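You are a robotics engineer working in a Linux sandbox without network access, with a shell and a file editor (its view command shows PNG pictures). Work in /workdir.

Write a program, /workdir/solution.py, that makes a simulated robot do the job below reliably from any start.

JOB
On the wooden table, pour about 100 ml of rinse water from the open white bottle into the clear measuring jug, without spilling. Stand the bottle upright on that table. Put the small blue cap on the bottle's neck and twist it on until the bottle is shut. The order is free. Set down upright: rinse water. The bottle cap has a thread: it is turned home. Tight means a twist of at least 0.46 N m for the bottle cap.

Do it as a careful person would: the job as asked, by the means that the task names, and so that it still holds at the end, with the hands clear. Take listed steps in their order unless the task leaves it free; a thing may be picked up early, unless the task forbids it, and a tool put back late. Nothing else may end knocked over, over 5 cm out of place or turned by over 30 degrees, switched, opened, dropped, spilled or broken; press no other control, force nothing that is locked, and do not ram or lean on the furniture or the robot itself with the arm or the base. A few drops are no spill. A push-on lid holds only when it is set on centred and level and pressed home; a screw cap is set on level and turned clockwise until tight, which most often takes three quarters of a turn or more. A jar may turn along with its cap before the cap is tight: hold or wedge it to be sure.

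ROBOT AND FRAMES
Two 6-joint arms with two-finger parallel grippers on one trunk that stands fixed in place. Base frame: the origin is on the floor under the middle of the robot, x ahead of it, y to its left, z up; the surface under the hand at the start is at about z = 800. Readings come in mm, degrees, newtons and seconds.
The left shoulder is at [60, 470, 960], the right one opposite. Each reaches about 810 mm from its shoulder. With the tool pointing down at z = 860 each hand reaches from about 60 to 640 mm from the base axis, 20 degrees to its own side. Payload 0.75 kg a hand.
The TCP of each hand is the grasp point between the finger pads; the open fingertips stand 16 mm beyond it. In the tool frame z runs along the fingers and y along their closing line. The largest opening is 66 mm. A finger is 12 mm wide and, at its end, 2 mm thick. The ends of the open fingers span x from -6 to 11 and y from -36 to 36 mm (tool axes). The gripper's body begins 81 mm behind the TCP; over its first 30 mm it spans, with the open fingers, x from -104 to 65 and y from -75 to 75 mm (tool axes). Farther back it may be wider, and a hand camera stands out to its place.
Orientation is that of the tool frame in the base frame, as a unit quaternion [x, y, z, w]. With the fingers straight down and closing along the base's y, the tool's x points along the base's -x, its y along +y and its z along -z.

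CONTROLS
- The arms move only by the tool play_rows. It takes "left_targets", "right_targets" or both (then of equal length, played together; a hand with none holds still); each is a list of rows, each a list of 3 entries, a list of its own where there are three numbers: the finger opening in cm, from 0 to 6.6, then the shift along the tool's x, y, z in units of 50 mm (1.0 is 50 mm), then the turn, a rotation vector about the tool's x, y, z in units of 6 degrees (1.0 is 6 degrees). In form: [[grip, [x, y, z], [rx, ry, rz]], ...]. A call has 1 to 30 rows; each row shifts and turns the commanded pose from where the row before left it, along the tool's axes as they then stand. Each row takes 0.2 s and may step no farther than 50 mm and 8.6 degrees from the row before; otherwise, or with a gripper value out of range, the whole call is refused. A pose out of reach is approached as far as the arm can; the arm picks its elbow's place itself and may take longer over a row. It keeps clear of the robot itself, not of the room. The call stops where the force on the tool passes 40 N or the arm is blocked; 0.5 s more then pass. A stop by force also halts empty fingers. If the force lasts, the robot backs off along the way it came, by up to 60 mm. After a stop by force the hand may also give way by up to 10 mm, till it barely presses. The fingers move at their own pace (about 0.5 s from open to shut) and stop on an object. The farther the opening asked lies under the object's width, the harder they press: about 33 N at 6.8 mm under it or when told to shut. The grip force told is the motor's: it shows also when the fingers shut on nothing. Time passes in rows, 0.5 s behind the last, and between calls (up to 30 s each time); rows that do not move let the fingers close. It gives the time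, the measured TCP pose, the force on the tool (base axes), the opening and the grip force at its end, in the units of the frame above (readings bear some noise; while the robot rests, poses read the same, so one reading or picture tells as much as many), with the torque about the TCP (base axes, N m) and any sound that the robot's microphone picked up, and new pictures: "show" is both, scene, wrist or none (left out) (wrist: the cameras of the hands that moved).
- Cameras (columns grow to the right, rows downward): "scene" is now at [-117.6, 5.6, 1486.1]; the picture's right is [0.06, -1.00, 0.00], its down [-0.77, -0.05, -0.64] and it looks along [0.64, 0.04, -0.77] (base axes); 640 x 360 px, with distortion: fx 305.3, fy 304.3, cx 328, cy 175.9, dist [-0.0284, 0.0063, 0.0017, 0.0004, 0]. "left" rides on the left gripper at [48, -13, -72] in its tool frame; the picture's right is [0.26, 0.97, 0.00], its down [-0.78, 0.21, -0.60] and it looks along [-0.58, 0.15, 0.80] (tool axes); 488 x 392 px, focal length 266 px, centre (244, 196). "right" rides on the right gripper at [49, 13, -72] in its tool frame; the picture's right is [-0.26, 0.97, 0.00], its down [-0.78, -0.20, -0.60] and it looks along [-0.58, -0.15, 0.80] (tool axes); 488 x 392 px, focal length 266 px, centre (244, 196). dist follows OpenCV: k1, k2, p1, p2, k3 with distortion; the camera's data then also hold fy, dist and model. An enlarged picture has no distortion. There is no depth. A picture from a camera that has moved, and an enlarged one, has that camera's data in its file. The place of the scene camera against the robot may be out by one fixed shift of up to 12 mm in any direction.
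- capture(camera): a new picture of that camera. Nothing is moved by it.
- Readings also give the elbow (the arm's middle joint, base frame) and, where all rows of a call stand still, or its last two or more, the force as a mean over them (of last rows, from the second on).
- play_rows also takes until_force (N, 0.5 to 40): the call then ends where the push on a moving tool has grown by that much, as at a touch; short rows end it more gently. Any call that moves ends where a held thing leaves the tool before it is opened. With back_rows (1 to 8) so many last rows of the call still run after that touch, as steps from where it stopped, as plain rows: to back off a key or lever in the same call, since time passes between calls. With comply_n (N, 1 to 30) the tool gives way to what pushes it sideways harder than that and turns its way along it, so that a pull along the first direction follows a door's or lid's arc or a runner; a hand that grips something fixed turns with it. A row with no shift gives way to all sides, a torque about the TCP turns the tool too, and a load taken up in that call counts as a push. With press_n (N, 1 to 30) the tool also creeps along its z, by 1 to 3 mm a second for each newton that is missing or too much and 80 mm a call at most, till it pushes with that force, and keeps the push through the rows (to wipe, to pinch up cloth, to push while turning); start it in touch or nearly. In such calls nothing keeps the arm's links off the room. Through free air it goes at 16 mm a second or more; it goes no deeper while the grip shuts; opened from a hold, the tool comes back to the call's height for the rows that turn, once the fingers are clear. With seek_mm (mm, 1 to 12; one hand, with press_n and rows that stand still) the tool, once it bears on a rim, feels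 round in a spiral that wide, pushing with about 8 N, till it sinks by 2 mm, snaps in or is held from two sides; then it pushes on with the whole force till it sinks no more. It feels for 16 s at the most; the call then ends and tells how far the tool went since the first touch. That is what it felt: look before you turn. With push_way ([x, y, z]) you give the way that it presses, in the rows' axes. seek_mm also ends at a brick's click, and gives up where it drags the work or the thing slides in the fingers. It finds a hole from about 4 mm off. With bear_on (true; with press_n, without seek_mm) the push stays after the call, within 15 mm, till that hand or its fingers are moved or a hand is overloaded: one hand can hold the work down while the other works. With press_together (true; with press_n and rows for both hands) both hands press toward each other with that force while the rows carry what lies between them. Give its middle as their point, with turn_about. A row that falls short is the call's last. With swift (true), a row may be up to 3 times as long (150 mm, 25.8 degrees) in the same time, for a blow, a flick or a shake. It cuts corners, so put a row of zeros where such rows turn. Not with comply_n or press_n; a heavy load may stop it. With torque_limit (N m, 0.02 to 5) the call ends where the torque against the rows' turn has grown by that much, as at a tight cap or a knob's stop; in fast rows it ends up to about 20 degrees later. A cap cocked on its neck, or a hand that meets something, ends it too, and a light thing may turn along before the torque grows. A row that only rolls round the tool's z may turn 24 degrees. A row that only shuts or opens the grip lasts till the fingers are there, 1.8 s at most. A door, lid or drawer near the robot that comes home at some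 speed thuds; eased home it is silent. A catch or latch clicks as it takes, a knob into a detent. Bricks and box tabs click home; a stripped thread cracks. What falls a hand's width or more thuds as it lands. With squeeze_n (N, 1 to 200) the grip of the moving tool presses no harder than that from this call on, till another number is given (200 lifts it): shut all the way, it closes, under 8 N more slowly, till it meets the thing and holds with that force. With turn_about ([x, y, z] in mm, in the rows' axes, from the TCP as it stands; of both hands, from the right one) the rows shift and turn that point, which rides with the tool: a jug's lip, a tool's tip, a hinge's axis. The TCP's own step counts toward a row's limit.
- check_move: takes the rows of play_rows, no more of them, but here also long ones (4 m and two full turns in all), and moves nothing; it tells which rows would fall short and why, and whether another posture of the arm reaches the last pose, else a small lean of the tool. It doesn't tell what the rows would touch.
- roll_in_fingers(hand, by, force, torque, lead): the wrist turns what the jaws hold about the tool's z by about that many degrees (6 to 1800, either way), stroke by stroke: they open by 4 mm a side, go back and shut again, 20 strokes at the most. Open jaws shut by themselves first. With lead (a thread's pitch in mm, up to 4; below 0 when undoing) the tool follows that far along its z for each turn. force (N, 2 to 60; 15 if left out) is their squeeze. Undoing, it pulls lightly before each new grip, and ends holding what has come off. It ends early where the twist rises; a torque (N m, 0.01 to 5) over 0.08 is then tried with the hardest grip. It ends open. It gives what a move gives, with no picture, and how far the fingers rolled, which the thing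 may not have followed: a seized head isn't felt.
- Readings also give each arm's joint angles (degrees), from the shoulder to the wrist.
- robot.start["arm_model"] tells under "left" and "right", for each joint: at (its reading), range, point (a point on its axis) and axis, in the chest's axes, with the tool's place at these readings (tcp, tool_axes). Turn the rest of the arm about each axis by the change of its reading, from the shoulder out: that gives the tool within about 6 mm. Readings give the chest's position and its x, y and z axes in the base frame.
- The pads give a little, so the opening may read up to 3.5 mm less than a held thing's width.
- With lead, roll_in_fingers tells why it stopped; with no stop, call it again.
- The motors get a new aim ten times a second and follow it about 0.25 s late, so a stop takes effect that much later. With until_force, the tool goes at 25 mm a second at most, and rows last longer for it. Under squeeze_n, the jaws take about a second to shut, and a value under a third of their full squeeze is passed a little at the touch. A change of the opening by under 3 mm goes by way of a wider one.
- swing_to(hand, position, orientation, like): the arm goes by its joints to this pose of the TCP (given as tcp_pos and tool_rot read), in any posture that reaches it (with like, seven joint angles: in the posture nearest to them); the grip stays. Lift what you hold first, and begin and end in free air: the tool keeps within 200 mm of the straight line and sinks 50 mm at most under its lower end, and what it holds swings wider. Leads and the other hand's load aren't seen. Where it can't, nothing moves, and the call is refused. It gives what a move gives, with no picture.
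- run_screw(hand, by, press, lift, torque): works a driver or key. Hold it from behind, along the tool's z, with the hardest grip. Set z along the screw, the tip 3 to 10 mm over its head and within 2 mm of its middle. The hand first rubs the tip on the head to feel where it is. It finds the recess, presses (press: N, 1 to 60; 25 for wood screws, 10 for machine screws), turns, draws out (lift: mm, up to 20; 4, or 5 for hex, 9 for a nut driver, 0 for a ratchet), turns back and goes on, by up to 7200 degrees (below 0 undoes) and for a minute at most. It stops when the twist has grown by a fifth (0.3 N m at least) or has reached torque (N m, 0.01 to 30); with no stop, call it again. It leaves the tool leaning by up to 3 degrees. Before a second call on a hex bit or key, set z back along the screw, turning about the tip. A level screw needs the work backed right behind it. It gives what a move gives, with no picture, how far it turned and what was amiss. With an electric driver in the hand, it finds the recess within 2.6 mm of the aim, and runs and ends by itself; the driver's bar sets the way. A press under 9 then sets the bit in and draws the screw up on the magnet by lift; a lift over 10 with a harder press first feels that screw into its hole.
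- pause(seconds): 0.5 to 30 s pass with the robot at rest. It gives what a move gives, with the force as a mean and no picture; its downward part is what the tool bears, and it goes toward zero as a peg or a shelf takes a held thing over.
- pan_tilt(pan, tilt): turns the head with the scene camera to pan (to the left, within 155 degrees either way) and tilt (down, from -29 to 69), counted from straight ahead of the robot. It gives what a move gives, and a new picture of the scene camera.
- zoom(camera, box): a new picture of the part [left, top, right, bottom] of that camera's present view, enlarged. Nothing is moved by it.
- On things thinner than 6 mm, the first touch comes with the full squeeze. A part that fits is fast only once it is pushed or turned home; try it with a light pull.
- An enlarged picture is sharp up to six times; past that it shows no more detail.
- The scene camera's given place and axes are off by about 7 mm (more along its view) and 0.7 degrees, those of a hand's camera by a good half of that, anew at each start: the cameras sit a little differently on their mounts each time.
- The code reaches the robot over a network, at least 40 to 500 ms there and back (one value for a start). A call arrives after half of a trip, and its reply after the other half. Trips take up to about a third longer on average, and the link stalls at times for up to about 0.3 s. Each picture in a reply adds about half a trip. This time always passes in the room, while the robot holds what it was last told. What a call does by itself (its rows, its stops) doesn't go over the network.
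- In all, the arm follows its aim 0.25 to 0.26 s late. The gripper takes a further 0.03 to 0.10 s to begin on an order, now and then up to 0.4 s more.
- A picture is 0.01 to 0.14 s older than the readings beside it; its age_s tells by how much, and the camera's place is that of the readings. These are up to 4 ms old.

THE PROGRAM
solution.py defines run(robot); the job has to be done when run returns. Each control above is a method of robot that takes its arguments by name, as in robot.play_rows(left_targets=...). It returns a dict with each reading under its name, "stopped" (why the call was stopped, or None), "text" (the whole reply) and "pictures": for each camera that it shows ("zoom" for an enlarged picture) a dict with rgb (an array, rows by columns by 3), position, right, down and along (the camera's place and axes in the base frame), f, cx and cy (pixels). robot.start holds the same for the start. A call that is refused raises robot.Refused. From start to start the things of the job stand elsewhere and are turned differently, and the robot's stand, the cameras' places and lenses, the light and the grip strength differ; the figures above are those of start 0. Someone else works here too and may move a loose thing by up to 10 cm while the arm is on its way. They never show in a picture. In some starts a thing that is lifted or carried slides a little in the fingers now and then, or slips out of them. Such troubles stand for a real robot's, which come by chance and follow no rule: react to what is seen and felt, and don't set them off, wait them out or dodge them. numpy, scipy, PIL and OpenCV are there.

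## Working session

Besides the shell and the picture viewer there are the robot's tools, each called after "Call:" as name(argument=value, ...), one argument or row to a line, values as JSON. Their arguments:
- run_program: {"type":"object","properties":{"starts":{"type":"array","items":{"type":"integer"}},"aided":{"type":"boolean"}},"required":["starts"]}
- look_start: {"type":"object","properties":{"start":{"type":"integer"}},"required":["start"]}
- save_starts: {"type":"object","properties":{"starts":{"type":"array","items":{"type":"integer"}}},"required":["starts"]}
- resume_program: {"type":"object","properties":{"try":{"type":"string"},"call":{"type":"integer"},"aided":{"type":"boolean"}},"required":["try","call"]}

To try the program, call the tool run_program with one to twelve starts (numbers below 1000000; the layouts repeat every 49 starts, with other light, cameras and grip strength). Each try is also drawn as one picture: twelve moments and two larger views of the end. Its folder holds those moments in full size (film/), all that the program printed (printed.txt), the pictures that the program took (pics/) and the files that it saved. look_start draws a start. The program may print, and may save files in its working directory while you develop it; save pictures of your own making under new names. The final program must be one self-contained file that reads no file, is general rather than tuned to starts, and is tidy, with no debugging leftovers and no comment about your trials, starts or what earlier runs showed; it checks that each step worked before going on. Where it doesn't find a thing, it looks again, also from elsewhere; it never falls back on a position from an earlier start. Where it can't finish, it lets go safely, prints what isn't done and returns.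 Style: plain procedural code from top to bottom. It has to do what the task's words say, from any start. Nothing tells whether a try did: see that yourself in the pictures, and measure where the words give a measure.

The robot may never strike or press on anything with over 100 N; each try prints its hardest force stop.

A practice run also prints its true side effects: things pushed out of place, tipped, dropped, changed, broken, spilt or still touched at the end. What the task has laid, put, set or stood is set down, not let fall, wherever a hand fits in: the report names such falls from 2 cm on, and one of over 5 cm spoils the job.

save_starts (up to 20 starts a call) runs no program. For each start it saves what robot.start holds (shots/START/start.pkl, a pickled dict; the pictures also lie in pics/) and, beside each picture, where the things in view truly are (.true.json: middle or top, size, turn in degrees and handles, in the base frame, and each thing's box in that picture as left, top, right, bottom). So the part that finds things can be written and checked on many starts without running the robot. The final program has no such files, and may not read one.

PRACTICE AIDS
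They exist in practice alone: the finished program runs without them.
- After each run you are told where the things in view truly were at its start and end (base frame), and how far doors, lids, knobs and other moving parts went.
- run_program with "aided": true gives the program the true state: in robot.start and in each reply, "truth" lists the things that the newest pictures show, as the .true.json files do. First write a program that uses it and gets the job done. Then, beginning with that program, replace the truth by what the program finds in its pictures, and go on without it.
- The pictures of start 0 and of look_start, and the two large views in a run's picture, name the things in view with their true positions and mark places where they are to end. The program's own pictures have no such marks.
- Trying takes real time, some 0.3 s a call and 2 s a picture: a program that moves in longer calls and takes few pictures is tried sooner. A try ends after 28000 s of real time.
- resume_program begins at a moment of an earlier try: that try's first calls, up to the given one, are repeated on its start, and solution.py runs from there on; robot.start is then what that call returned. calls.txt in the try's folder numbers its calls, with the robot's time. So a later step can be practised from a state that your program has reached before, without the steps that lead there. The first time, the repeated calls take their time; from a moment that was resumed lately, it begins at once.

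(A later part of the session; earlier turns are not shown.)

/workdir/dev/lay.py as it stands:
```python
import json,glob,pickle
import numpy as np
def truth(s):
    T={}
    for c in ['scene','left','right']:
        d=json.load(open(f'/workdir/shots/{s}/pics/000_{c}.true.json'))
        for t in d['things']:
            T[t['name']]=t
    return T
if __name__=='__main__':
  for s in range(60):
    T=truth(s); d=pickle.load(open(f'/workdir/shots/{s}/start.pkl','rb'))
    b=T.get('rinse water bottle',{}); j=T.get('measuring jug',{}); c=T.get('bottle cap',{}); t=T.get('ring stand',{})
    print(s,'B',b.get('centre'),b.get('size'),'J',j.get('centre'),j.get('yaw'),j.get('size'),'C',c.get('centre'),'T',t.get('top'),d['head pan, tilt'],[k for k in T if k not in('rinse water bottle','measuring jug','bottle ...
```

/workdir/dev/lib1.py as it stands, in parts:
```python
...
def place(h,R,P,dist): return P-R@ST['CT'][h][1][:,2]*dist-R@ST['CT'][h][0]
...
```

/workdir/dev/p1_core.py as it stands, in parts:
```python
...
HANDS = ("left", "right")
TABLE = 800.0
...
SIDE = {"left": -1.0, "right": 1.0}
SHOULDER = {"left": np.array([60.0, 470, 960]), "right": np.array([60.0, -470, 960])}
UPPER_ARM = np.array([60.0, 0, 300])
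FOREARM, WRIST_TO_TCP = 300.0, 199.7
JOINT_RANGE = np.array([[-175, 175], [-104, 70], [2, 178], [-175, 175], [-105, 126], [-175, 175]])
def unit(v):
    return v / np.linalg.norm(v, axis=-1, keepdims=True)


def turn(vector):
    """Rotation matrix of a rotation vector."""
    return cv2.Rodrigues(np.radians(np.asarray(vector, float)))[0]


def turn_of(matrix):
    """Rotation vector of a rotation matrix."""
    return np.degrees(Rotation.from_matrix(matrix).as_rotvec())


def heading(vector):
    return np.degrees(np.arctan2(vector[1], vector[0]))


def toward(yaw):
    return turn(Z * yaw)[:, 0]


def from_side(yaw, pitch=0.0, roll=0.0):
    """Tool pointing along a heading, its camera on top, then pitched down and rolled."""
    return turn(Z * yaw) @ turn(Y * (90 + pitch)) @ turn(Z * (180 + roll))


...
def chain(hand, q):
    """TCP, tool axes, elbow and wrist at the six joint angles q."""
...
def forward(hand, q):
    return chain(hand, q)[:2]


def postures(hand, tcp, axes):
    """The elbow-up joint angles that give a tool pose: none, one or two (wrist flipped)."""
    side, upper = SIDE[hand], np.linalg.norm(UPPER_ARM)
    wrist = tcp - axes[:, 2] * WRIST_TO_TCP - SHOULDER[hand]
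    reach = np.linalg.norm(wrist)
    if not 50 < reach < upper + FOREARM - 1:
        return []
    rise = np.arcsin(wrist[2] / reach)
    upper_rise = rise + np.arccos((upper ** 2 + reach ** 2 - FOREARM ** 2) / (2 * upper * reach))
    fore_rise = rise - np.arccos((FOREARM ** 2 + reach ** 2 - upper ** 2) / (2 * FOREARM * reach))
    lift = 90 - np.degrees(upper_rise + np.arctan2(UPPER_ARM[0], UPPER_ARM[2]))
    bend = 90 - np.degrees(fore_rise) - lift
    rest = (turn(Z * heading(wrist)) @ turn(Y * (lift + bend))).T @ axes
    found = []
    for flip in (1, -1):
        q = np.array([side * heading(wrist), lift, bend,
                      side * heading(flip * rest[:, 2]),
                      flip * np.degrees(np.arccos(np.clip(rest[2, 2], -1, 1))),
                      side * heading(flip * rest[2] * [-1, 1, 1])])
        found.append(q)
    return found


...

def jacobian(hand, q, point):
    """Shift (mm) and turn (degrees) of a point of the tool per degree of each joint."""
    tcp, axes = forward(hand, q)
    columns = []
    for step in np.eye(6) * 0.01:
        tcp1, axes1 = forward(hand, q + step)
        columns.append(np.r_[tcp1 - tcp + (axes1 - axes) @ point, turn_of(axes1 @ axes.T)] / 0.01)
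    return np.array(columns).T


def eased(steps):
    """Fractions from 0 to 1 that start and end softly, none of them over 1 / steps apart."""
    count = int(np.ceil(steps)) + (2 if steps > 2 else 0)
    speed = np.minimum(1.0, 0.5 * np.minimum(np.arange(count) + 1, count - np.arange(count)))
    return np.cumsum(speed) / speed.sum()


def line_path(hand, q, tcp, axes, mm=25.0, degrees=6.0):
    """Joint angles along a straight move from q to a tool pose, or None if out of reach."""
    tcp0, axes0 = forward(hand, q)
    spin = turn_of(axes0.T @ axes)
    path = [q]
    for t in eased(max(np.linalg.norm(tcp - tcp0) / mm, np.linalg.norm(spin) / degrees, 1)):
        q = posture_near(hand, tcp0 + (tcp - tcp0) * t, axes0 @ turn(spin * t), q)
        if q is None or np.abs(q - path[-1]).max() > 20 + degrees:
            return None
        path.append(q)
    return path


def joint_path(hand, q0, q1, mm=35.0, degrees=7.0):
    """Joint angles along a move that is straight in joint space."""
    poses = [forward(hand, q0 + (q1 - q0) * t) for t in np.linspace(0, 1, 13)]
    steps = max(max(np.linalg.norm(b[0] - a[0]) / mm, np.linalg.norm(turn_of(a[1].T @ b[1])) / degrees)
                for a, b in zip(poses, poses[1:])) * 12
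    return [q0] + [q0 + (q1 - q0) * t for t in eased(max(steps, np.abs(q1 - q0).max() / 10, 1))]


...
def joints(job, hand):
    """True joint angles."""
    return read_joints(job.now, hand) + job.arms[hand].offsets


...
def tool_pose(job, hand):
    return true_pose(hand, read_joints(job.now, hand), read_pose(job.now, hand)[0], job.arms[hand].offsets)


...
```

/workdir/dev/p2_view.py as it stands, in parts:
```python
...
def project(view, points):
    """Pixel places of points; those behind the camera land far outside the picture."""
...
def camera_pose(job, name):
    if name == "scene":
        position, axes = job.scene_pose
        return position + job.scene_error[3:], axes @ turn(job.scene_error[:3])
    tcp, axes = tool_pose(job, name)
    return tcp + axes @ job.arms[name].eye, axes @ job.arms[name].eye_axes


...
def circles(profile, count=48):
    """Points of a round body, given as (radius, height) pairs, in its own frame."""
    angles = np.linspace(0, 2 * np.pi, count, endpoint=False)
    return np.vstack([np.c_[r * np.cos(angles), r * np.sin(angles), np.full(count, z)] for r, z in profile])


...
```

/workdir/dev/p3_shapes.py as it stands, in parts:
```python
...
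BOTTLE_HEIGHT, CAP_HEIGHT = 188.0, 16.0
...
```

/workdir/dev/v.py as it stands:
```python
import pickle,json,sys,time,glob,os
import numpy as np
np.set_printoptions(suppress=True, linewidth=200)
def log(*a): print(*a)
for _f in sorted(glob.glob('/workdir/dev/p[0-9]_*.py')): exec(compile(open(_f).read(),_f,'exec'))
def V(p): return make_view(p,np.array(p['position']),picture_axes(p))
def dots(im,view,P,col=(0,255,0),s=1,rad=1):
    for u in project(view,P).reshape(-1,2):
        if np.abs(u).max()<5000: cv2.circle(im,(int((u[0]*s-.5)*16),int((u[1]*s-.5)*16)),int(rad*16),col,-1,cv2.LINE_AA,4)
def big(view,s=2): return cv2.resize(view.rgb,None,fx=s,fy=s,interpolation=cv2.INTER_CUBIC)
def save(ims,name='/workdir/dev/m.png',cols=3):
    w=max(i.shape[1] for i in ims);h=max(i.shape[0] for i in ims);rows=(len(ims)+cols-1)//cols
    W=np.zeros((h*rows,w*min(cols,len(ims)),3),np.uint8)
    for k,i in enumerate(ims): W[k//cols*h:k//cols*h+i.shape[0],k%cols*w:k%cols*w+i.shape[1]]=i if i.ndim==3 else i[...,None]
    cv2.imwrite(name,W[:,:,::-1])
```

```bash
cd /workdir; d=$(ls -d runs/* | tail -1); echo $d; cat $d/printed.txt | cut -c1-250 | grep -v '^. left\|^[a-z0-9]* left'
```

```text
runs/025_start0
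grip right t 51.6 p [464.4  36.  969.4] z [ 0.397  0.88  -0.262] q [  45.4   32.1   90.3  -51.7  -25.2 -136.1] F [-9.1, -11.6, 4.0] T [0.12, 0.13, 0.13] op 31.3 32.9 None 
     [('bottle', [463.0, 37.0, 894.0], -25.0, 0), ('le cap', [420.0, 180.0, 808.0], -90.0, 0)]
lift right t 53.9 p [463.7  35.6 980.3] z [ 0.392  0.872 -0.292] q [  45.5   30.6   89.2  -59.9  -22.5 -127.9] F [2.6, 1.0, -14.1] T [0.32, -0.05, 0.21] op 31.3 33.0 None 
     [('bottle', [462.0, 37.0, 905.0], -25.0, 1), ('le cap', [420.0, 180.0, 808.0], -90.0, 0)]
Traceback (most recent call last):
  File "solution.py", line 513, in run
    xline(job,h,J-m*165+[0,0,200],R,mm=20); xshow(job,'ready'); snap('ready',h,tool_pose(job,h)[0],40)
    ~~~~~^^^^^^^^^^^^^^^^^^^^^^^^^^^^^^^^^
  File "solution.py", line 493, in xline
    path=line_path(h,joints(job,h),np.array(p,float),tool_pose(job,h)[1] if R is None else R,k.pop('mm',25),k.pop('degrees',6)); assert path
                                                                                                                                        ^^^^
AssertionError
```

```bash
cd /workdir; ls runs/024_start0 runs/024_start0/film runs/025_start0/pics runs/008_start0/pics | head -80
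```

```text
runs/008_start0/pics:
000_left.json
000_left.png
000_right.json
000_right.png
000_scene.json
000_scene.png
004_scene.json
004_scene.png
005_zoom.json
005_zoom.png
006_zoom.json
006_zoom.png
007_zoom.json
007_zoom.png
008_zoom.json
008_zoom.png
009_zoom.json
009_zoom.png
010_zoom.json
010_zoom.png
011_right.json
011_right.png
013_right.json
013_right.png
014_right.json
014_right.png
016_right.json
016_right.png
017_right.json
017_right.png
019_right.json
019_right.png
020_right.json
020_right.png
021_right.json
021_right.png
023_right.json
023_right.png
024_right.json
024_right.png
026_right.json
026_right.png
027_right.json
027_right.png
031_right.json
031_right.png
032_right.json
032_right.png
034_right.json
034_right.png
035_right.json
035_right.png
036_right.json
036_right.png
038_right.json
038_right.png
039_right.json
039_right.png
041_right.json
041_right.png
042_right.json
042_right.png
044_right.json
044_right.png
047_left.json
047_left.png
048_left.json
048_left.png
050_left.json
050_left.png
051_left.json
051_left.png
052_left.json
052_left.png
054_left.json
054_left.png
055_left.json
055_left.png
056_left.json
```

View /workdir/runs/025_start0/film.png

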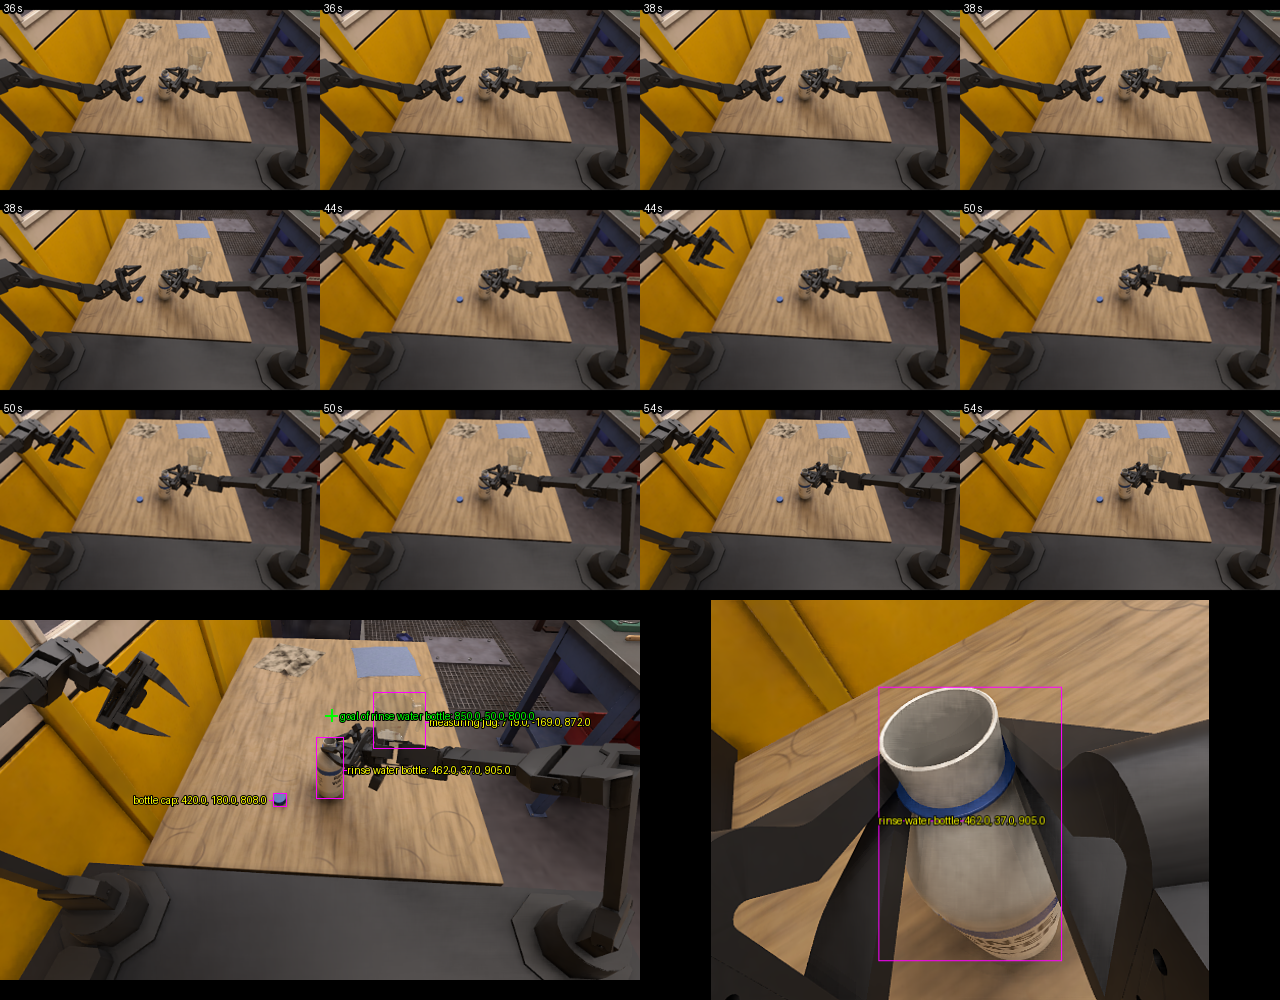

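```bash
cd /workdir; python3 - <<'EOF'
import re
s=open('dev/p1_core.py').read()
a=s.index('def postures('); b=s.index('def jacobian(')
s=s[:a]+'''def posture(hand, tcp, axes):
    """The joint angles, elbow up and wrist unflipped, that give a tool pose; None if it is out of reach."""
    side, upper = SIDE[hand], np.linalg.norm(UPPER_ARM)
    wrist = tcp - axes[:, 2] * WRIST_TO_TCP - SHOULDER[hand]
    reach = np.linalg.norm(wrist)
    if not 50 < reach < upper + FOREARM - 1:
        return None
    rise = np.arcsin(wrist[2] / reach)
    upper_rise = rise + np.arccos((upper ** 2 + reach ** 2 - FOREARM ** 2) / (2 * upper * reach))
    fore_rise = rise - np.arccos((FOREARM ** 2 + reach ** 2 - upper ** 2) / (2 * FOREARM * reach))
    lift = 90 - np.degrees(upper_rise + np.arctan2(UPPER_ARM[0], UPPER_ARM[2]))
    bend = 90 - np.degrees(fore_rise) - lift
    rest = (turn(Z * heading(wrist)) @ turn(Y * (lift + bend))).T @ axes
    return np.array([side * heading(wrist), lift, bend, side * heading(rest[:, 2]),
                     np.degrees(np.arccos(np.clip(rest[2, 2], -1, 1))), side * heading(rest[2] * [-1, 1, 1])])


'''+s[b:]
a=s.index('def line_path('); b=s.index('def joint_path(')
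s=s[:a]+'''def line_path(hand, q, poses, mm=25.0, degrees=6.0):
    """Joint angles along straight moves from q through tool poses; None if the arm cannot follow them."""
    path = [q]
    for tcp, axes in poses:
        if path[-1] is None:
            return None
        tcp0, axes0 = forward(hand, path[-1])
        spin = turn_of(axes0.T @ axes)
        for t in eased(max(np.linalg.norm(tcp - tcp0) / mm, np.linalg.norm(spin) / degrees, 1)):
            q = posture(hand, tcp0 + (tcp - tcp0) * t, axes0 @ turn(spin * t))
            if q is None or np.abs(q - path[-1]).max() > 30 + degrees:
                return None
            path.append(q)
    return path


'''+s[b:]
s=s.replace('''def turn_of(matrix):
    """Rotation vector of a rotation matrix."""
    return np.degrees(Rotation.from_matrix(matrix).as_rotvec())''','''def turn_of(matrix):
    """Rotation vector of a rotation matrix."""
    return np.degrees(Rotation.from_matrix(matrix).as_rotvec())''')
open('dev/p1_core.py','w').write(s)
s=open('dev/x_common.py').read()
s=s.replace("line_path(h,joints(job,h),np.array(p,float),tool_pose(job,h)[1] if R is None else R,","line_path(h,joints(job,h),[(np.array(p,float),tool_pose(job,h)[1] if R is None else R)],")
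open('dev/x_common.py','w').write(s)
EOF
cat > dev/p5_room.py <<'EOF'


# ---------------------------------------------------------------- room to move

# Balls (x, y, z, radius) that wrap the gripper, in the tool frame; a finger's y counts from its pad.
FINGER_BALLS = np.array([[2, 1, 9, 8], [2, 5, -12, 11], [0, 11, -38, 17], [0, 17, -64, 24]], float)
HAND_BALLS = np.array([[0, -48, -100, 34], [0, 0, -100, 34], [0, 48, -100, 34], [42, 0, -88, 28],
                       [-45, 0, -105, 30], [-76, 0, -110, 35], [0, 0, -150, 42], [0, 0, -200, 45]], float)
CARRIED_BOTTLE = circles([(36, -188), (36, -150), (36, -110), (36, -64), (16, -24), (16, 0)], 10)
JUG_HEIGHT, JUG_RIM, JUG_HANDLE = 145.0, 60.0, 106.0
PARKED = np.array([0.0, -12, 66, 0, 100, 0])


def arm_balls(hand, q, width=66.0):
    tcp, axes, elbow, wrist = chain(hand, q)
    finger = FINGER_BALLS + [0, width / 2, 0, 0]
    tool = np.vstack([finger, finger * [1, -1, 1, 1], HAND_BALLS])
    links = [np.r_[wrist + (elbow - wrist) * t, 42] for t in (0.2, 0.4, 0.6, 0.8, 1)]
    links += [np.r_[elbow + (SHOULDER[hand] - elbow) * t, 52] for t in (0.25, 0.5, 0.75)]
    return np.vstack([np.c_[tcp + tool[:, :3] @ axes.T, tool[:, 3]], links])


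def jug_posts(place):
    """Upright cylinders (x, y, radius, top) that wrap the jug whichever way its handle points."""
    return [(*place[:2], JUG_RIM, TABLE + JUG_HEIGHT), (*place[:2], JUG_HANDLE, TABLE + JUG_HEIGHT - 6)]


def bottle_posts(place):
    return [(*place[:2], 37, TABLE + 140), (*place[:2], 20, TABLE + BOTTLE_HEIGHT + 8)]


def gap_to_posts(balls, posts):
    gap = np.inf
    for x, y, radius, top in posts:
        beside, above = np.hypot(balls[:, 0] - x, balls[:, 1] - y) - radius, balls[:, 2] - top
        outside = np.hypot(np.maximum(beside, 0), np.maximum(above, 0)) + np.minimum(np.maximum(beside, above), 0)
        gap = min(gap, (outside - balls[:, 3]).min())
    return gap


def gap_between(balls, others):
    return (np.linalg.norm(balls[:, None, :3] - others[None, :, :3], axis=2) - balls[:, 3:] - others[:, 3]).min()


def carried_balls(hand, q, load):
    """Points on a held bottle; `load` is its mouth and its axes in the tool frame."""
    tcp, axes = forward(hand, q)
    return np.c_[tcp + (load[0] + CARRIED_BOTTLE @ load[1].T) @ axes.T, np.ones(len(CARRIED_BOTTLE))]


def other(hand):
    return HANDS[hand == "left"]


def ease(job, hand, path, posts, load=None, beside=None):
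    """How easy a path is: from 0 at a tight gap, a joint limit, full stretch or a straight wrist, up to 1.

    `beside` wraps the other arm, which counts as parked if it is left out.
    """
    if path is None or path[0] is None:
        return -1.0
    path = np.array(path)
    read = path - job.arms[hand].offsets
    scores = [1.0, (min((read - JOINT_RANGE[:, 0]).min(), (JOINT_RANGE[:, 1] - read).min()) - 5) / 20,
              (path[:, 4].min() - 14) / 25, (path[:, 2].min() - 30) / 25]
    if min(scores) > 0:
        balls = np.vstack([arm_balls(hand, q, 66 if load is None else 32) for q in path])
        beside = arm_balls(other(hand), PARKED) if beside is None else beside
        scores += [(gap_to_posts(balls, posts) - 10) / 30, (gap_between(balls, beside) - 15) / 30,
                   (600 - np.abs(balls[:, 1]) - balls[:, 3]).min() / 20, (balls[8:, 2] - balls[8:, 3] - TABLE + 2).min()]
        if load is not None:
            scores.append((gap_to_posts(np.vstack([carried_balls(hand, q, load) for q in path]), posts) - 2) / 6)
    return min(scores)


def on_table(job, place, margin):
    return bool(np.all((place[:2] > job.table[0] + margin) & (place[:2] < job.table[1] - margin)))


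# ---------------------------------------------------------------- planning grips, carries and the pour

NECK_GRIP, CARRY_LIFT = 171.0, 30.0
PITCHES = (0.0, 15.0, 30.0)
# The pour: how far the mouth is from the jug's axis, how high over the table, and the tilt.
POUR_WAY = ((165, BOTTLE_HEIGHT + CARRY_LIFT, 0), (120, 238, 45), (36, 230, 68), (22, 213, 76), (22, 213, 88))


def coarse_path(hand, poses):
    return line_path(hand, posture(hand, *poses[0]), poses[1:], 70, 18)


def side_approach(place, yaw, pitch, height=NECK_GRIP):
    """Tool poses that come down on a standing bottle: high over it, just over it and round it."""
    axes, grip = from_side(yaw, pitch), np.r_[place[:2], TABLE + height]
    return [(grip + Z * (305 - height) - toward(yaw) * 40, axes), (grip + Z * (216 - height), axes), (grip, axes)]


def upright_load(pitch):
    axes = from_side(0, pitch).T
    return axes @ Z * (BOTTLE_HEIGHT - NECK_GRIP), axes


def carry_pose(place, yaw, pitch):
    return np.r_[place[:2], TABLE + NECK_GRIP + CARRY_LIFT], from_side(yaw, pitch)


def pour_pose(jug, yaw, sense, load, back, height, tilt):
    """The tool pose that holds the bottle tilted sideways, toward the jug."""
    way = toward(yaw + 90 * sense)
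    axes = turn(np.cross(Z, way) * tilt) @ turn(Z * yaw) @ load[1].T
    return np.r_[jug[:2], TABLE + height] - way * back - axes @ load[0], axes


def neck_grips(job, hand, place):
    """(ease, yaw, pitch) of the side grips that a hand can take of the bottle at a place."""
    grips = []
    for pitch in PITCHES:
        for yaw in heading(place - SHOULDER[hand]) + np.arange(-90, 91, 10):
            score = ease(job, hand, coarse_path(hand, side_approach(place, yaw, pitch)), jug_posts(job.jug))
            if score > 0:
                grips.append((score - pitch / 300, yaw, pitch))
    return sorted(grips, reverse=True)


def carry_ease(job, hand, pitch, start, start_yaw, end, end_yaw):
    path = coarse_path(hand, [carry_pose(start, start_yaw, pitch), carry_pose(end, end_yaw, pitch)])
    return ease(job, hand, path, jug_posts(job.jug), upright_load(pitch))


def sight_gap(job, balls, point):
    """How far balls stay from the scene camera's line of sight to a point."""
    ray = unit(camera_pose(job, "scene")[0] - point)
    return (np.linalg.norm(np.cross(balls[:, :3] - point, ray), axis=1) - balls[:, 3]).min()


def pours(job, hand):
    """(ease, yaw, pitch, sense) of the ways in which a hand can pour, leaving the jug's foot in sight."""
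    found = []
    for pitch in PITCHES:
        load = upright_load(pitch)
        for yaw in heading(job.jug - SHOULDER[hand]) + np.arange(-90, 91, 10):
            for sense in (1, -1):
                poses = [pour_pose(job.jug, yaw, sense, load, *step) for step in POUR_WAY]
                if on_table(job, poses[0][0], 45):
                    path = coarse_path(hand, poses)
                    score = ease(job, hand, path, jug_posts(job.jug), load)
                    if score > 0:
                        q = posture(hand, *poses[2])
                        balls = np.vstack([arm_balls(hand, q, 32), carried_balls(hand, q, load)])
                        score = min(score, (sight_gap(job, balls, job.jug + Z * 10) - 25) / 30)
                    if score > 0:
                        found.append((score, yaw, pitch, sense))
    return sorted(found, reverse=True)


def best_carry(job, hand, grips, place, ends):
    """Of the grips and the ends (ease, yaw, pitch, place, ...), the pair with the easiest carry between them."""
    pairs = [(min(grip[0], end[0]) - abs(grip[1] - end[1]) / 1000, grip, end)
             for grip in grips for end in ends if grip[2] == end[2]]
    best = (0.0, None, None)
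    for bound, grip, end in sorted(pairs, key=lambda pair: -pair[0])[:250]:
        if bound <= best[0]:
            break
        score = min(bound, carry_ease(job, hand, grip[2], place, grip[1], end[3], end[1]))
        if score > best[0]:
            best = (score, grip, end)
    return best
EOF
cat > dev/t9.py <<'EOF'
from v import *
from lay import truth
import pickle
def mkjob(s):
    T=truth(s); d=pickle.load(open(f'/workdir/shots/{s}/start.pkl','rb')); p=d['pictures']['scene']
    t=np.array(T['ring stand']['top'][:2])
    job=SimpleNamespace(arms={h:SimpleNamespace(offsets=np.zeros(6)) for h in HANDS},scene_pose=(np.array(p['position']),np.eye(3)),scene_error=np.zeros(6),table=(t-[650,440],t+[650,440]))
    job.jug=np.r_[T['measuring jug']['centre'][:2],800.]; job.bottle=np.r_[T['rinse water bottle']['centre'][:2],800.]; job.cap=np.r_[T['bottle cap']['centre'][:2],800.]
    return job
if __name__=='__main__':
  print(forward('left',PARKED))
  for s in range(49):
    try: job=mkjob(s)
    except KeyError as e: print(s,'missing',e); continue
    t0=time.time(); out=[]
    for h in HANDS:
        G=neck_grips(job,h,job.bottle); P=pours(job,h)
        E=[(sc,yaw,pitch,job.jug-toward(yaw+90*sense)*165,sense) for sc,yaw,pitch,sense in P]
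        b=best_carry(job,h,G,job.bottle,E)
        out.append('%s G%2d %.2f P%2d %.2f best %.2f %s'%(h[0],len(G),G[0][0] if G else 0,len(P),P[0][0] if P else 0,b[0],(int(b[1][1]),int(b[2][1]),int(b[1][2]),b[2][4]) if b[1] else ''))
    print(s,job.bottle[:2],job.jug[:2],'%-50s'%out[0],out[1],round(time.time()-t0,1),flush=True)
EOF
cd dev; python3 t9.py
```

```text
(array([ 386.56316512,  470.        , 1262.76538631]), array([[-0.89879405,  0.        ,  0.43837115],
       [ 0.        ,  1.        ,  0.        ],
       [-0.43837115,  0.        , -0.89879405]]))
0 [464.  37.] [ 719. -169.] l G38 1.00 P 0 0.00 best 0.00                      r G30 1.00 P 0 0.00 best 0.00  1.6
1 [568.  61.] [ 705. -197.] l G32 1.00 P 0 0.00 best 0.00                      r G14 0.58 P 0 0.00 best 0.00  1.5
2 missing 'bottle cap'
3 [418. -10.] [ 433. -254.] l G38 1.00 P 0 0.00 best 0.00                      r G20 1.00 P 0 0.00 best 0.00  2.3
4 [457. -31.] [ 626. -122.] l G32 1.00 P 0 0.00 best 0.00                      r G31 1.00 P 0 0.00 best 0.00  2.0
5 [285. 194.] [344. -47.] l G45 1.00 P 0 0.00 best 0.00                      r G10 0.86 P 0 0.00 best 0.00  2.3
6 [614. -35.] [ 531. -245.] l G 8 0.43 P 0 0.00 best 0.00                      r G 8 0.83 P 0 0.00 best 0.00  1.7
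7 missing 'bottle cap'
8 [481. -25.] [ 511. -248.] l G32 1.00 P 0 0.00 best 0.00                      r G19 1.00 P 0 0.00 best 0.00  2.4
9 [454.  57.] [ 452. -138.] l G40 1.00 P 0 0.00 best 0.00                      r G10 0.86 P 0 0.00 best 0.00  3.3
10 missing 'bottle cap'
11 missing 'bottle cap'
12 [626. -32.] [ 498. -166.] l G 5 0.31 P 0 0.00 best 0.00                      r G 0 0.00 P 0 0.00 best 0.00  2.5
13 [482. -24.] [ 428. -195.] l G30 1.00 P 0 0.00 best 0.00                      r G10 0.88 P 0 0.00 best 0.00  2.2
14 [536.  79.] [ 670. -219.] l G36 1.00 P 0 0.00 best 0.00                      r G16 0.67 P 0 0.00 best 0.00  1.4
15 [453. 149.] [ 384. -107.] l G48 1.00 P 0 0.00 best 0.00                      r G 6 0.43 P 0 0.00 best 0.00  2.2
16 [461.  34.] [ 608. -298.] l G38 1.00 P 0 0.00 best 0.00                      r G30 1.00 P 0 0.00 best 0.00  1.5
17 [333.  88.] [ 411. -171.] l G52 1.00 P 0 0.00 best 0.00                      r G20 1.00 P 0 0.00 best 0.00  2.2
18 missing 'bottle cap'
19 [341.  59.] [ 405. -296.] l G52 1.00 P 0 0.00 best 0.00                      r G38 1.00 P 0 0.00 best 0.00  2.1
20 missing 'bottle cap'
21 [584.  75.] [ 473. -119.] l G30 1.00 P 0 0.00 best 0.00                      r G 0 0.00 P 0 0.00 best 0.00  2.6
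22 [458. 121.] [585. -40.] l G46 1.00 P 0 0.00 best 0.00                      r G13 0.77 P 0 0.00 best 0.00  2.2
23 [577. 103.] [570. -80.] l G30 1.00 P 0 0.00 best 0.00                      r G 0 0.00 P 0 0.00 best 0.00  2.0
24 [672. 144.] [ 545. -217.] l G22 0.94 P 0 0.00 best 0.00                      r G 0 0.00 P 0 0.00 best 0.00  1.9
25 [627. 181.] [474. -52.] l G31 1.00 P 0 0.00 best 0.00                      r G 0 0.00 P 0 0.00 best 0.00  2.2
26 [365. 137.] [ 424. -151.] l G52 1.00 P 0 0.00 best 0.00                      r G24 0.95 P 0 0.00 best 0.00  2.4
27 missing 'bottle cap'
28 [634. 172.] [ 722. -221.] l G30 1.00 P 0 0.00 best 0.00                      r G 0 0.00 P 0 0.00 best 0.00  1.0
29 missing 'bottle cap'
30 [581. 148.] [ 685. -135.] l G36 1.00 P 0 0.00 best 0.00                      r G 0 0.00 P 0 0.00 best 0.00  1.0
31 [529. -26.] [ 690. -261.] l G28 0.95 P 0 0.00 best 0.00                      r G29 1.00 P 0 0.00 best 0.00  1.2
32 [604. 103.] [ 588. -143.] l G32 1.00 P 0 0.00 best 0.00                      r G 0 0.00 P 0 0.00 best 0.00  1.3
33 [ 477. -165.] [ 651. -232.] l G 6 0.26 P 0 0.00 best 0.00                      r G41 1.00 P 0 0.00 best 0.00  1.6
34 [639. 313.] [698. 129.] l G36 1.00 P 0 0.00 best 0.00                      r G 0 0.00 P 0 0.00 best 0.00  1.3
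35 missing 'bottle cap'
36 [562.  52.] [ 689. -139.] l G32 1.00 P 0 0.00 best 0.00                      r G14 0.70 P 0 0.00 best 0.00  1.3
37 [543. 112.] [ 563. -188.] l G36 1.00 P 0 0.00 best 0.00                      r G 5 0.31 P 0 0.00 best 0.00  2.2
38 missing 'bottle cap'
39 missing 'bottle cap'
40 [373.  29.] [ 340. -205.] l G44 1.00 P 0 0.00 best 0.00                      r G20 1.00 P 0 0.00 best 0.00  2.2
41 [660.  74.] [ 422. -148.] l G20 0.75 P 0 0.00 best 0.00                      r G 0 0.00 P 0 0.00 best 0.00  1.4
42 [646. 172.] [ 586. -246.] l G30 1.00 P 0 0.00 best 0.00                      r G 0 0.00 P 0 0.00 best 0.00  1.8
43 missing 'bottle cap'
44 [270. 174.] [ 399. -179.] l G46 1.00 P 0 0.00 best 0.00                      r G28 0.96 P 0 0.00 best 0.00  3.3
45 [656. 124.] [ 534. -212.] l G24 0.95 P 0 0.00 best 0.00                      r G 0 0.00 P 0 0.00 best 0.00  1.9
46 [617. 166.] [ 433. -148.] l G32 1.00 P 0 0.00 best 0.00                      r G 0 0.00 P 0 0.00 best 0.00  2.3
47 [541. -72.] [ 332. -161.] l G13 0.69 P 0 0.00 best 0.00                      r G11 0.95 P 0 0.00 best 0.00  2.6
48 missing 'bottle cap'
```

```bash
cd /workdir/dev; python3 - <<'EOF'
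from t9 import *
job=mkjob(3)
for pitch in PITCHES:
    load=upright_load(pitch); yaw=70
    poses=[pour_pose(job.jug,yaw,1,load,*s) for s in POUR_WAY]
    path=line_path('right',posture('right',*poses[0]),poses[1:],30,8)
    print(pitch)
    if path:
      for q in path: print(q.round(),round(gap_to_posts(arm_balls('right',q,32),jug_posts(job.jug))),round(gap_to_posts(carried_balls('right',q,load),jug_posts(job.jug))))
import collections
print(collections.Counter(tuple(truth(s)['bottle cap']['centre'][:2]) for s in range(60) if 'bottle cap' in truth(s)))
print([(s,truth(s)['bottle cap']['centre'][:2],truth(s)['ring stand']['top'][:2]) for s in range(30) if 'bottle cap' in truth(s)])
EOF
```

```text
0.0
[ -3.  34.  92. 100.  77.  53.] 44 24
[ -3.  33.  92. 100.  77.  50.] 43 27
[ -3.  32.  94. 100.  76.  43.] 39 30
[ -3.  31.  95. 100.  76.  37.] 36 31
[ -3.  30.  96. 100.  76.  30.] 34 33
[ -3.  29.  97. 100.  76.  24.] 32 36
[ -3.  28.  98. 100.  76.  17.] 30 39
[ -2.  27.  99. 101.  76.  11.] 29 43
[ -2.  26. 100. 101.  76.   8.] 29 45
[ -2.  25. 102. 101.  76.   4.] 24 40
[ -1.  22. 107. 102.  75.  -5.] 17 33
[  0.  19. 112. 104.  75. -13.] 11 31
[  1.  17. 116. 105.  75. -20.] 7 29
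[  2.  16. 119. 106.  75. -24.] 6 26
[  3.  16. 122. 107.  75. -36.] -11 20
[  3.  16. 122. 107.  75. -42.] -10 30
[  3.  16. 122. 107.  75. -48.] -9 37
15.0
[-3. 29. 89. 84. 68. 65.] 64 24
[-2. 28. 90. 85. 67. 62.] 63 27
[-2. 26. 93. 86. 65. 54.] 59 30
[-2. 24. 96. 88. 63. 47.] 55 31
[-1. 22. 98. 90. 62. 39.] 51 33
[ -1.  21. 101.  92.  61.  31.] 48 36
[ -0.  19. 103.  95.  60.  23.] 44 39
[  0.  18. 105.  97.  59.  15.] 41 43
[  0.  17. 106.  99.  58.  11.] 40 45
[  1.  16. 109. 101.  58.   6.] 36 40
[  2.  13. 115. 105.  58.  -4.] 29 33
[  4.  10. 120. 109.  57. -14.] 23 31
[  5.   8. 125. 114.  58. -23.] 18 29
[  6.   7. 127. 116.  58. -28.] 16 26
[  7.   8. 131. 122.  61. -43.] -4 20
[  8.   9. 131. 124.  63. -50.] -6 30
[  8.   9. 131. 125.  64. -57.] -8 37
30.0
[-0. 26. 84. 65. 64. 81.] 65 24
[-0. 25. 86. 66. 62. 78.] 64 27
[ 1. 22. 90. 68. 57. 71.] 63 30
[ 1. 19. 94. 70. 53. 63.] 63 31
[ 2. 17. 98. 74. 49. 55.] 63 33
[  3.  15. 101.  78.  46.  46.] 64 36
[  4.  13. 105.  83.  43.  36.] 61 39
[  5.  11. 108.  89.  40.  25.] 57 43
[  5.  10. 109.  93.  40.  19.] 54 45
[  6.   9. 113.  97.  38.  12.] 51 40
[  8.   6. 119. 107.  37.  -2.] 43 33
[ 10.   3. 124. 118.  37. -16.] 35 31
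[ 12.   1. 129. 128.  38. -30.] 28 29
[ 14.  -0. 132. 133.  39. -37.] 25 26
[ 15.   1. 134. 140.  43. -47.] 13 23
[ 16.   2. 137. 145.  47. -55.] 1 20
[ 16.   3. 137. 148.  51. -63.] -3 30
[ 16.   5. 138. 150.  55. -71.] -7 37
Counter({(470.0, 180.0): 12, (420.0, 180.0): 10, (520.0, 180.0): 7, (470.0, 230.0): 4, (420.0, 280.0): 4, (520.0, 230.0): 4, (570.0, 230.0): 3, (420.0, 380.0): 1})
[(0, [420.0, 180.0], [850.0, 50.0]), (1, [470.0, 180.0], [900.0, 50.0]), (3, [470.0, 180.0], [900.0, 50.0]), (4, [420.0, 180.0], [850.0, 50.0]), (5, [470.0, 230.0], [900.0, 100.0]), (6, [520.0, 180.0], [950.0, 50.0]), (8, [520.0, 180.0], [950.0, 50.0]), (9, [470.0, 180.0], [900.0, 50.0]), (12, [420.0, 180.0], [850.0, 50.0]), (13, [470.0, 230.0], [900.0, 100.0]), (14, [420.0, 180.0], [850.0, 50.0]), (15, [420.0, 280.0], [850.0, 150.0]), (16, [470.0, 180.0], [900.0, 50.0]), (17, [520.0, 230.0], [950.0, 100.0]), (19, [520.0, 180.0], [950.0, 50.0]), (21, [420.0, 180.0], [850.0, 50.0]), (22, [570.0, 230.0], [1000.0, 100.0]), (23, [470.0, 180.0], [900.0, 50.0]), (24, [470.0, 180.0], [900.0, 50.0]), (25, [520.0, 230.0], [950.0, 100.0]), (26, [470.0, 180.0], [900.0, 50.0]), (28, [470.0, 180.0], [900.0, 50.0])]
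```

```bash
cd /workdir/dev; python3 - <<'EOF'
from v import *
from lay import truth
ims=[]
for s in range(60):
    d=pickle.load(open(f'/workdir/shots/{s}/start.pkl','rb')); T=truth(s); j=T['measuring jug']
    for c in ('left','right'):
        v=V(d['pictures'][c]); P=np.array(j['centre']); u=project(v,P); dist=np.linalg.norm(P-v.position)
        if 90<u[0]<400 and 80<u[1]<250 and dist<430 and len(ims)<12:
            w=int(266*125/dist); u=u.astype(int)
            im=cv2.getRectSubPix(v.rgb,(2*w,2*w),(float(u[0]),float(u[1]))); im=cv2.resize(im,(320,320),interpolation=cv2.INTER_CUBIC)
            cv2.putText(im,'%d y%d'%(s,j['yaw']),(3,15),0,.5,(255,255,0)); ims.append(im); print(s,c,j,round(dist))
save(ims,cols=4)
EOF
```

```text
2 right {'name': 'measuring jug', 'centre': [423.0, -134.0, 872.0], 'size': [173.0, 120.0, 145.0], 'yaw': 52.0, 'tilt': 0, 'foot_top_z': [800.0, 945.0], 'handles': [[472.0, -70.0, 880.0]], 'box': [164, 112, 288, 223]} 407
3 right {'name': 'measuring jug', 'centre': [433.0, -254.0, 872.0], 'size': [173.0, 120.0, 145.0], 'yaw': 154.0, 'tilt': 0, 'foot_top_z': [800.0, 945.0], 'handles': [[361.0, -218.0, 880.0]], 'box': [168, 62, 259, 203]} 405
9 right {'name': 'measuring jug', 'centre': [452.0, -138.0, 872.0], 'size': [173.0, 120.0, 145.0], 'yaw': -15.0, 'tilt': 0, 'foot_top_z': [800.0, 945.0], 'handles': [[530.0, -159.0, 880.0]], 'box': [196, 118, 284, 236]} 421
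13 right {'name': 'measuring jug', 'centre': [428.0, -195.0, 872.0], 'size': [173.0, 120.0, 145.0], 'yaw': 154.0, 'tilt': 0, 'foot_top_z': [800.0, 945.0], 'handles': [[355.0, -160.0, 880.0]], 'box': [230, 63, 323, 203]} 417
17 right {'name': 'measuring jug', 'centre': [411.0, -171.0, 872.0], 'size': [173.0, 120.0, 145.0], 'yaw': 73.0, 'tilt': 0, 'foot_top_z': [800.0, 945.0], 'handles': [[435.0, -94.0, 880.0]], 'box': [158, 120, 283, 233]} 408
19 right {'name': 'measuring jug', 'centre': [405.0, -296.0, 872.0], 'size': [173.0, 120.0, 145.0], 'yaw': -110.0, 'tilt': 0, 'foot_top_z': [800.0, 945.0], 'handles': [[378.0, -371.0, 880.0]], 'box': [129, 105, 260, 216]} 403
26 right {'name': 'measuring jug', 'centre': [424.0, -151.0, 872.0], 'size': [173.0, 120.0, 145.0], 'yaw': -24.0, 'tilt': 0, 'foot_top_z': [800.0, 945.0], 'handles': [[498.0, -183.0, 880.0]], 'box': [176, 118, 270, 239]} 409
38 right {'name': 'measuring jug', 'centre': [474.0, -260.0, 872.0], 'size': [173.0, 120.0, 145.0], 'yaw': 159.0, 'tilt': 0, 'foot_top_z': [800.0, 945.0], 'handles': [[399.0, -231.0, 880.0]], 'box': [196, 134, 281, 264]} 426
39 right {'name': 'measuring jug', 'centre': [444.0, -278.0, 872.0], 'size': [173.0, 120.0, 145.0], 'yaw': -155.0, 'tilt': 0, 'foot_top_z': [800.0, 945.0], 'handles': [[371.0, -312.0, 880.0]], 'box': [175, 139, 278, 258]} 417
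40 right {'name': 'measuring jug', 'centre': [340.0, -205.0, 872.0], 'size': [173.0, 120.0, 145.0], 'yaw': -78.0, 'tilt': 0, 'foot_top_z': [800.0, 945.0], 'handles': [[356.0, -284.0, 880.0]], 'box': [136, 89, 250, 206]} 385
41 right {'name': 'measuring jug', 'centre': [422.0, -148.0, 872.0], 'size': [173.0, 120.0, 145.0], 'yaw': -137.0, 'tilt': 0, 'foot_top_z': [800.0, 945.0], 'handles': [[364.0, -203.0, 880.0]], 'box': [149, 112, 268, 225]} 410
44 right {'name': 'measuring jug', 'centre': [399.0, -179.0, 872.0], 'size': [173.0, 120.0, 145.0], 'yaw': -88.0, 'tilt': 0, 'foot_top_z': [800.0, 945.0], 'handles': [[402.0, -259.0, 880.0]], 'box': [163, 110, 270, 220]} 406
```

View /workdir/dev/m.png

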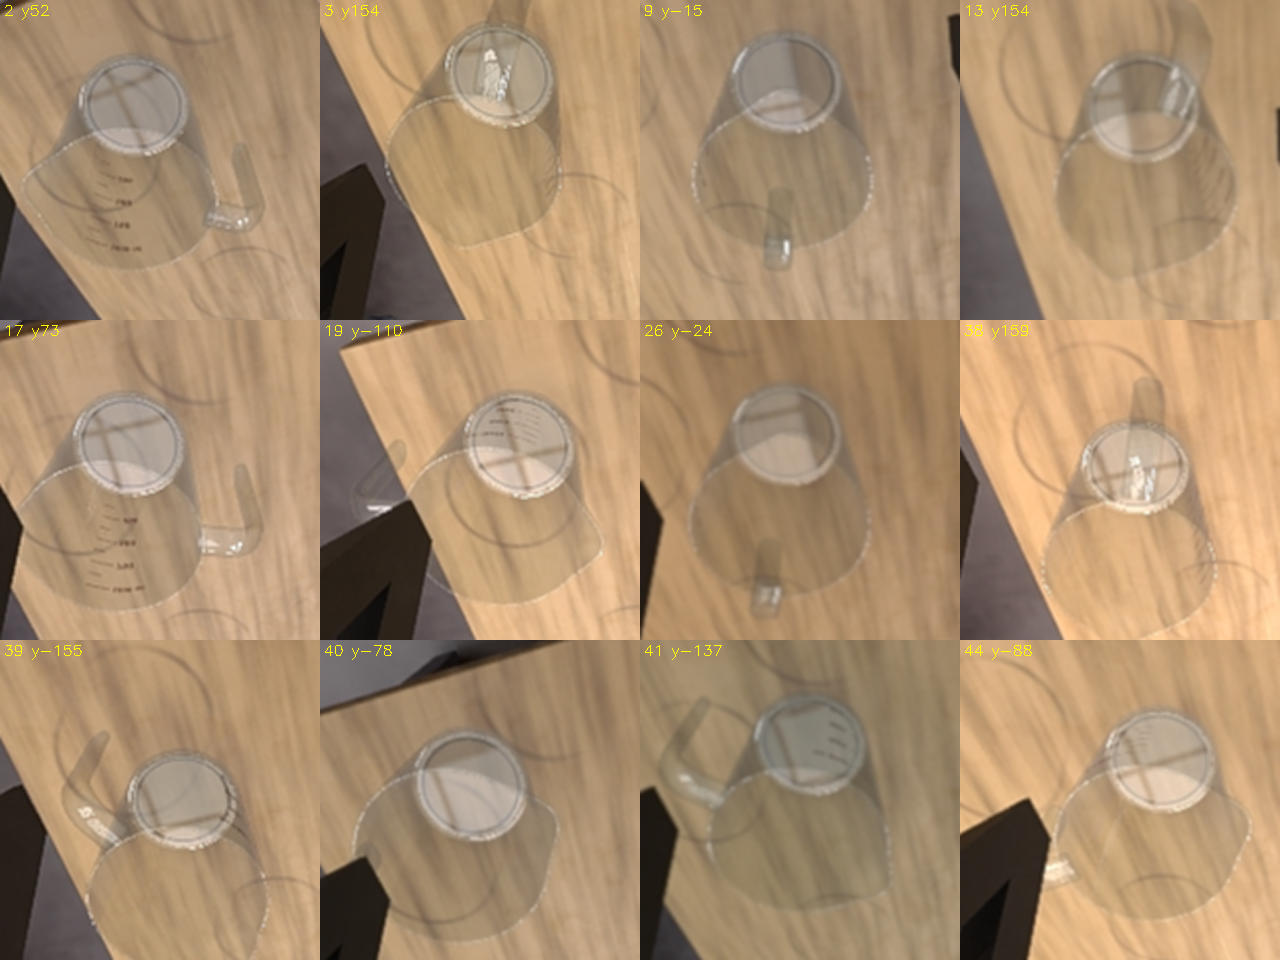

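```bash
cd /workdir/dev; python3 - <<'EOF'
from v import *
log_=pickle.load(open('../runs/008_start0/log.pkl','rb')); D=pickle.load(open('../runs/008_start0/reg.pkl','rb'))
pics={}
for t,r in log_:
    for h in HANDS:
        if h in r.get('pictures',{}): pics[tuple(np.round(r['pictures'][h]['position'],1))]=r['pictures'][h]
J=np.array([719.,-169,800]); ims=[]; a=toward(-81)
for d in D:
    p=dict(d['true']); p['rgb']=pics[tuple(np.round(d['p']['position'],1))]['rgb']; v=V(p)
    u=project(v,J+Z*80); dist=np.linalg.norm(J+Z*80-v.position)
    if 70<u[0]<420 and 60<u[1]<300 and dist<520 and len(ims)<6:
        im=big(v,4)
        dots(im,v,J+circles([(46,0),(59,145)],24),s=4,rad=1.5)
        for z in (110,120,130,140): dots(im,v,[J+a*r+Z*z for r in (60,70,80,90,100,110)],(255,0,0) if z!=130 else (0,0,255),s=4,rad=1.5)
        w=int(266*130/dist*4); im=cv2.getRectSubPix(im,(2*w,2*w),(float(u[0]*4),float(u[1]*4))); ims.append(cv2.resize(im,(500,500)))
save(ims)
EOF
```

```text
(no output)
```

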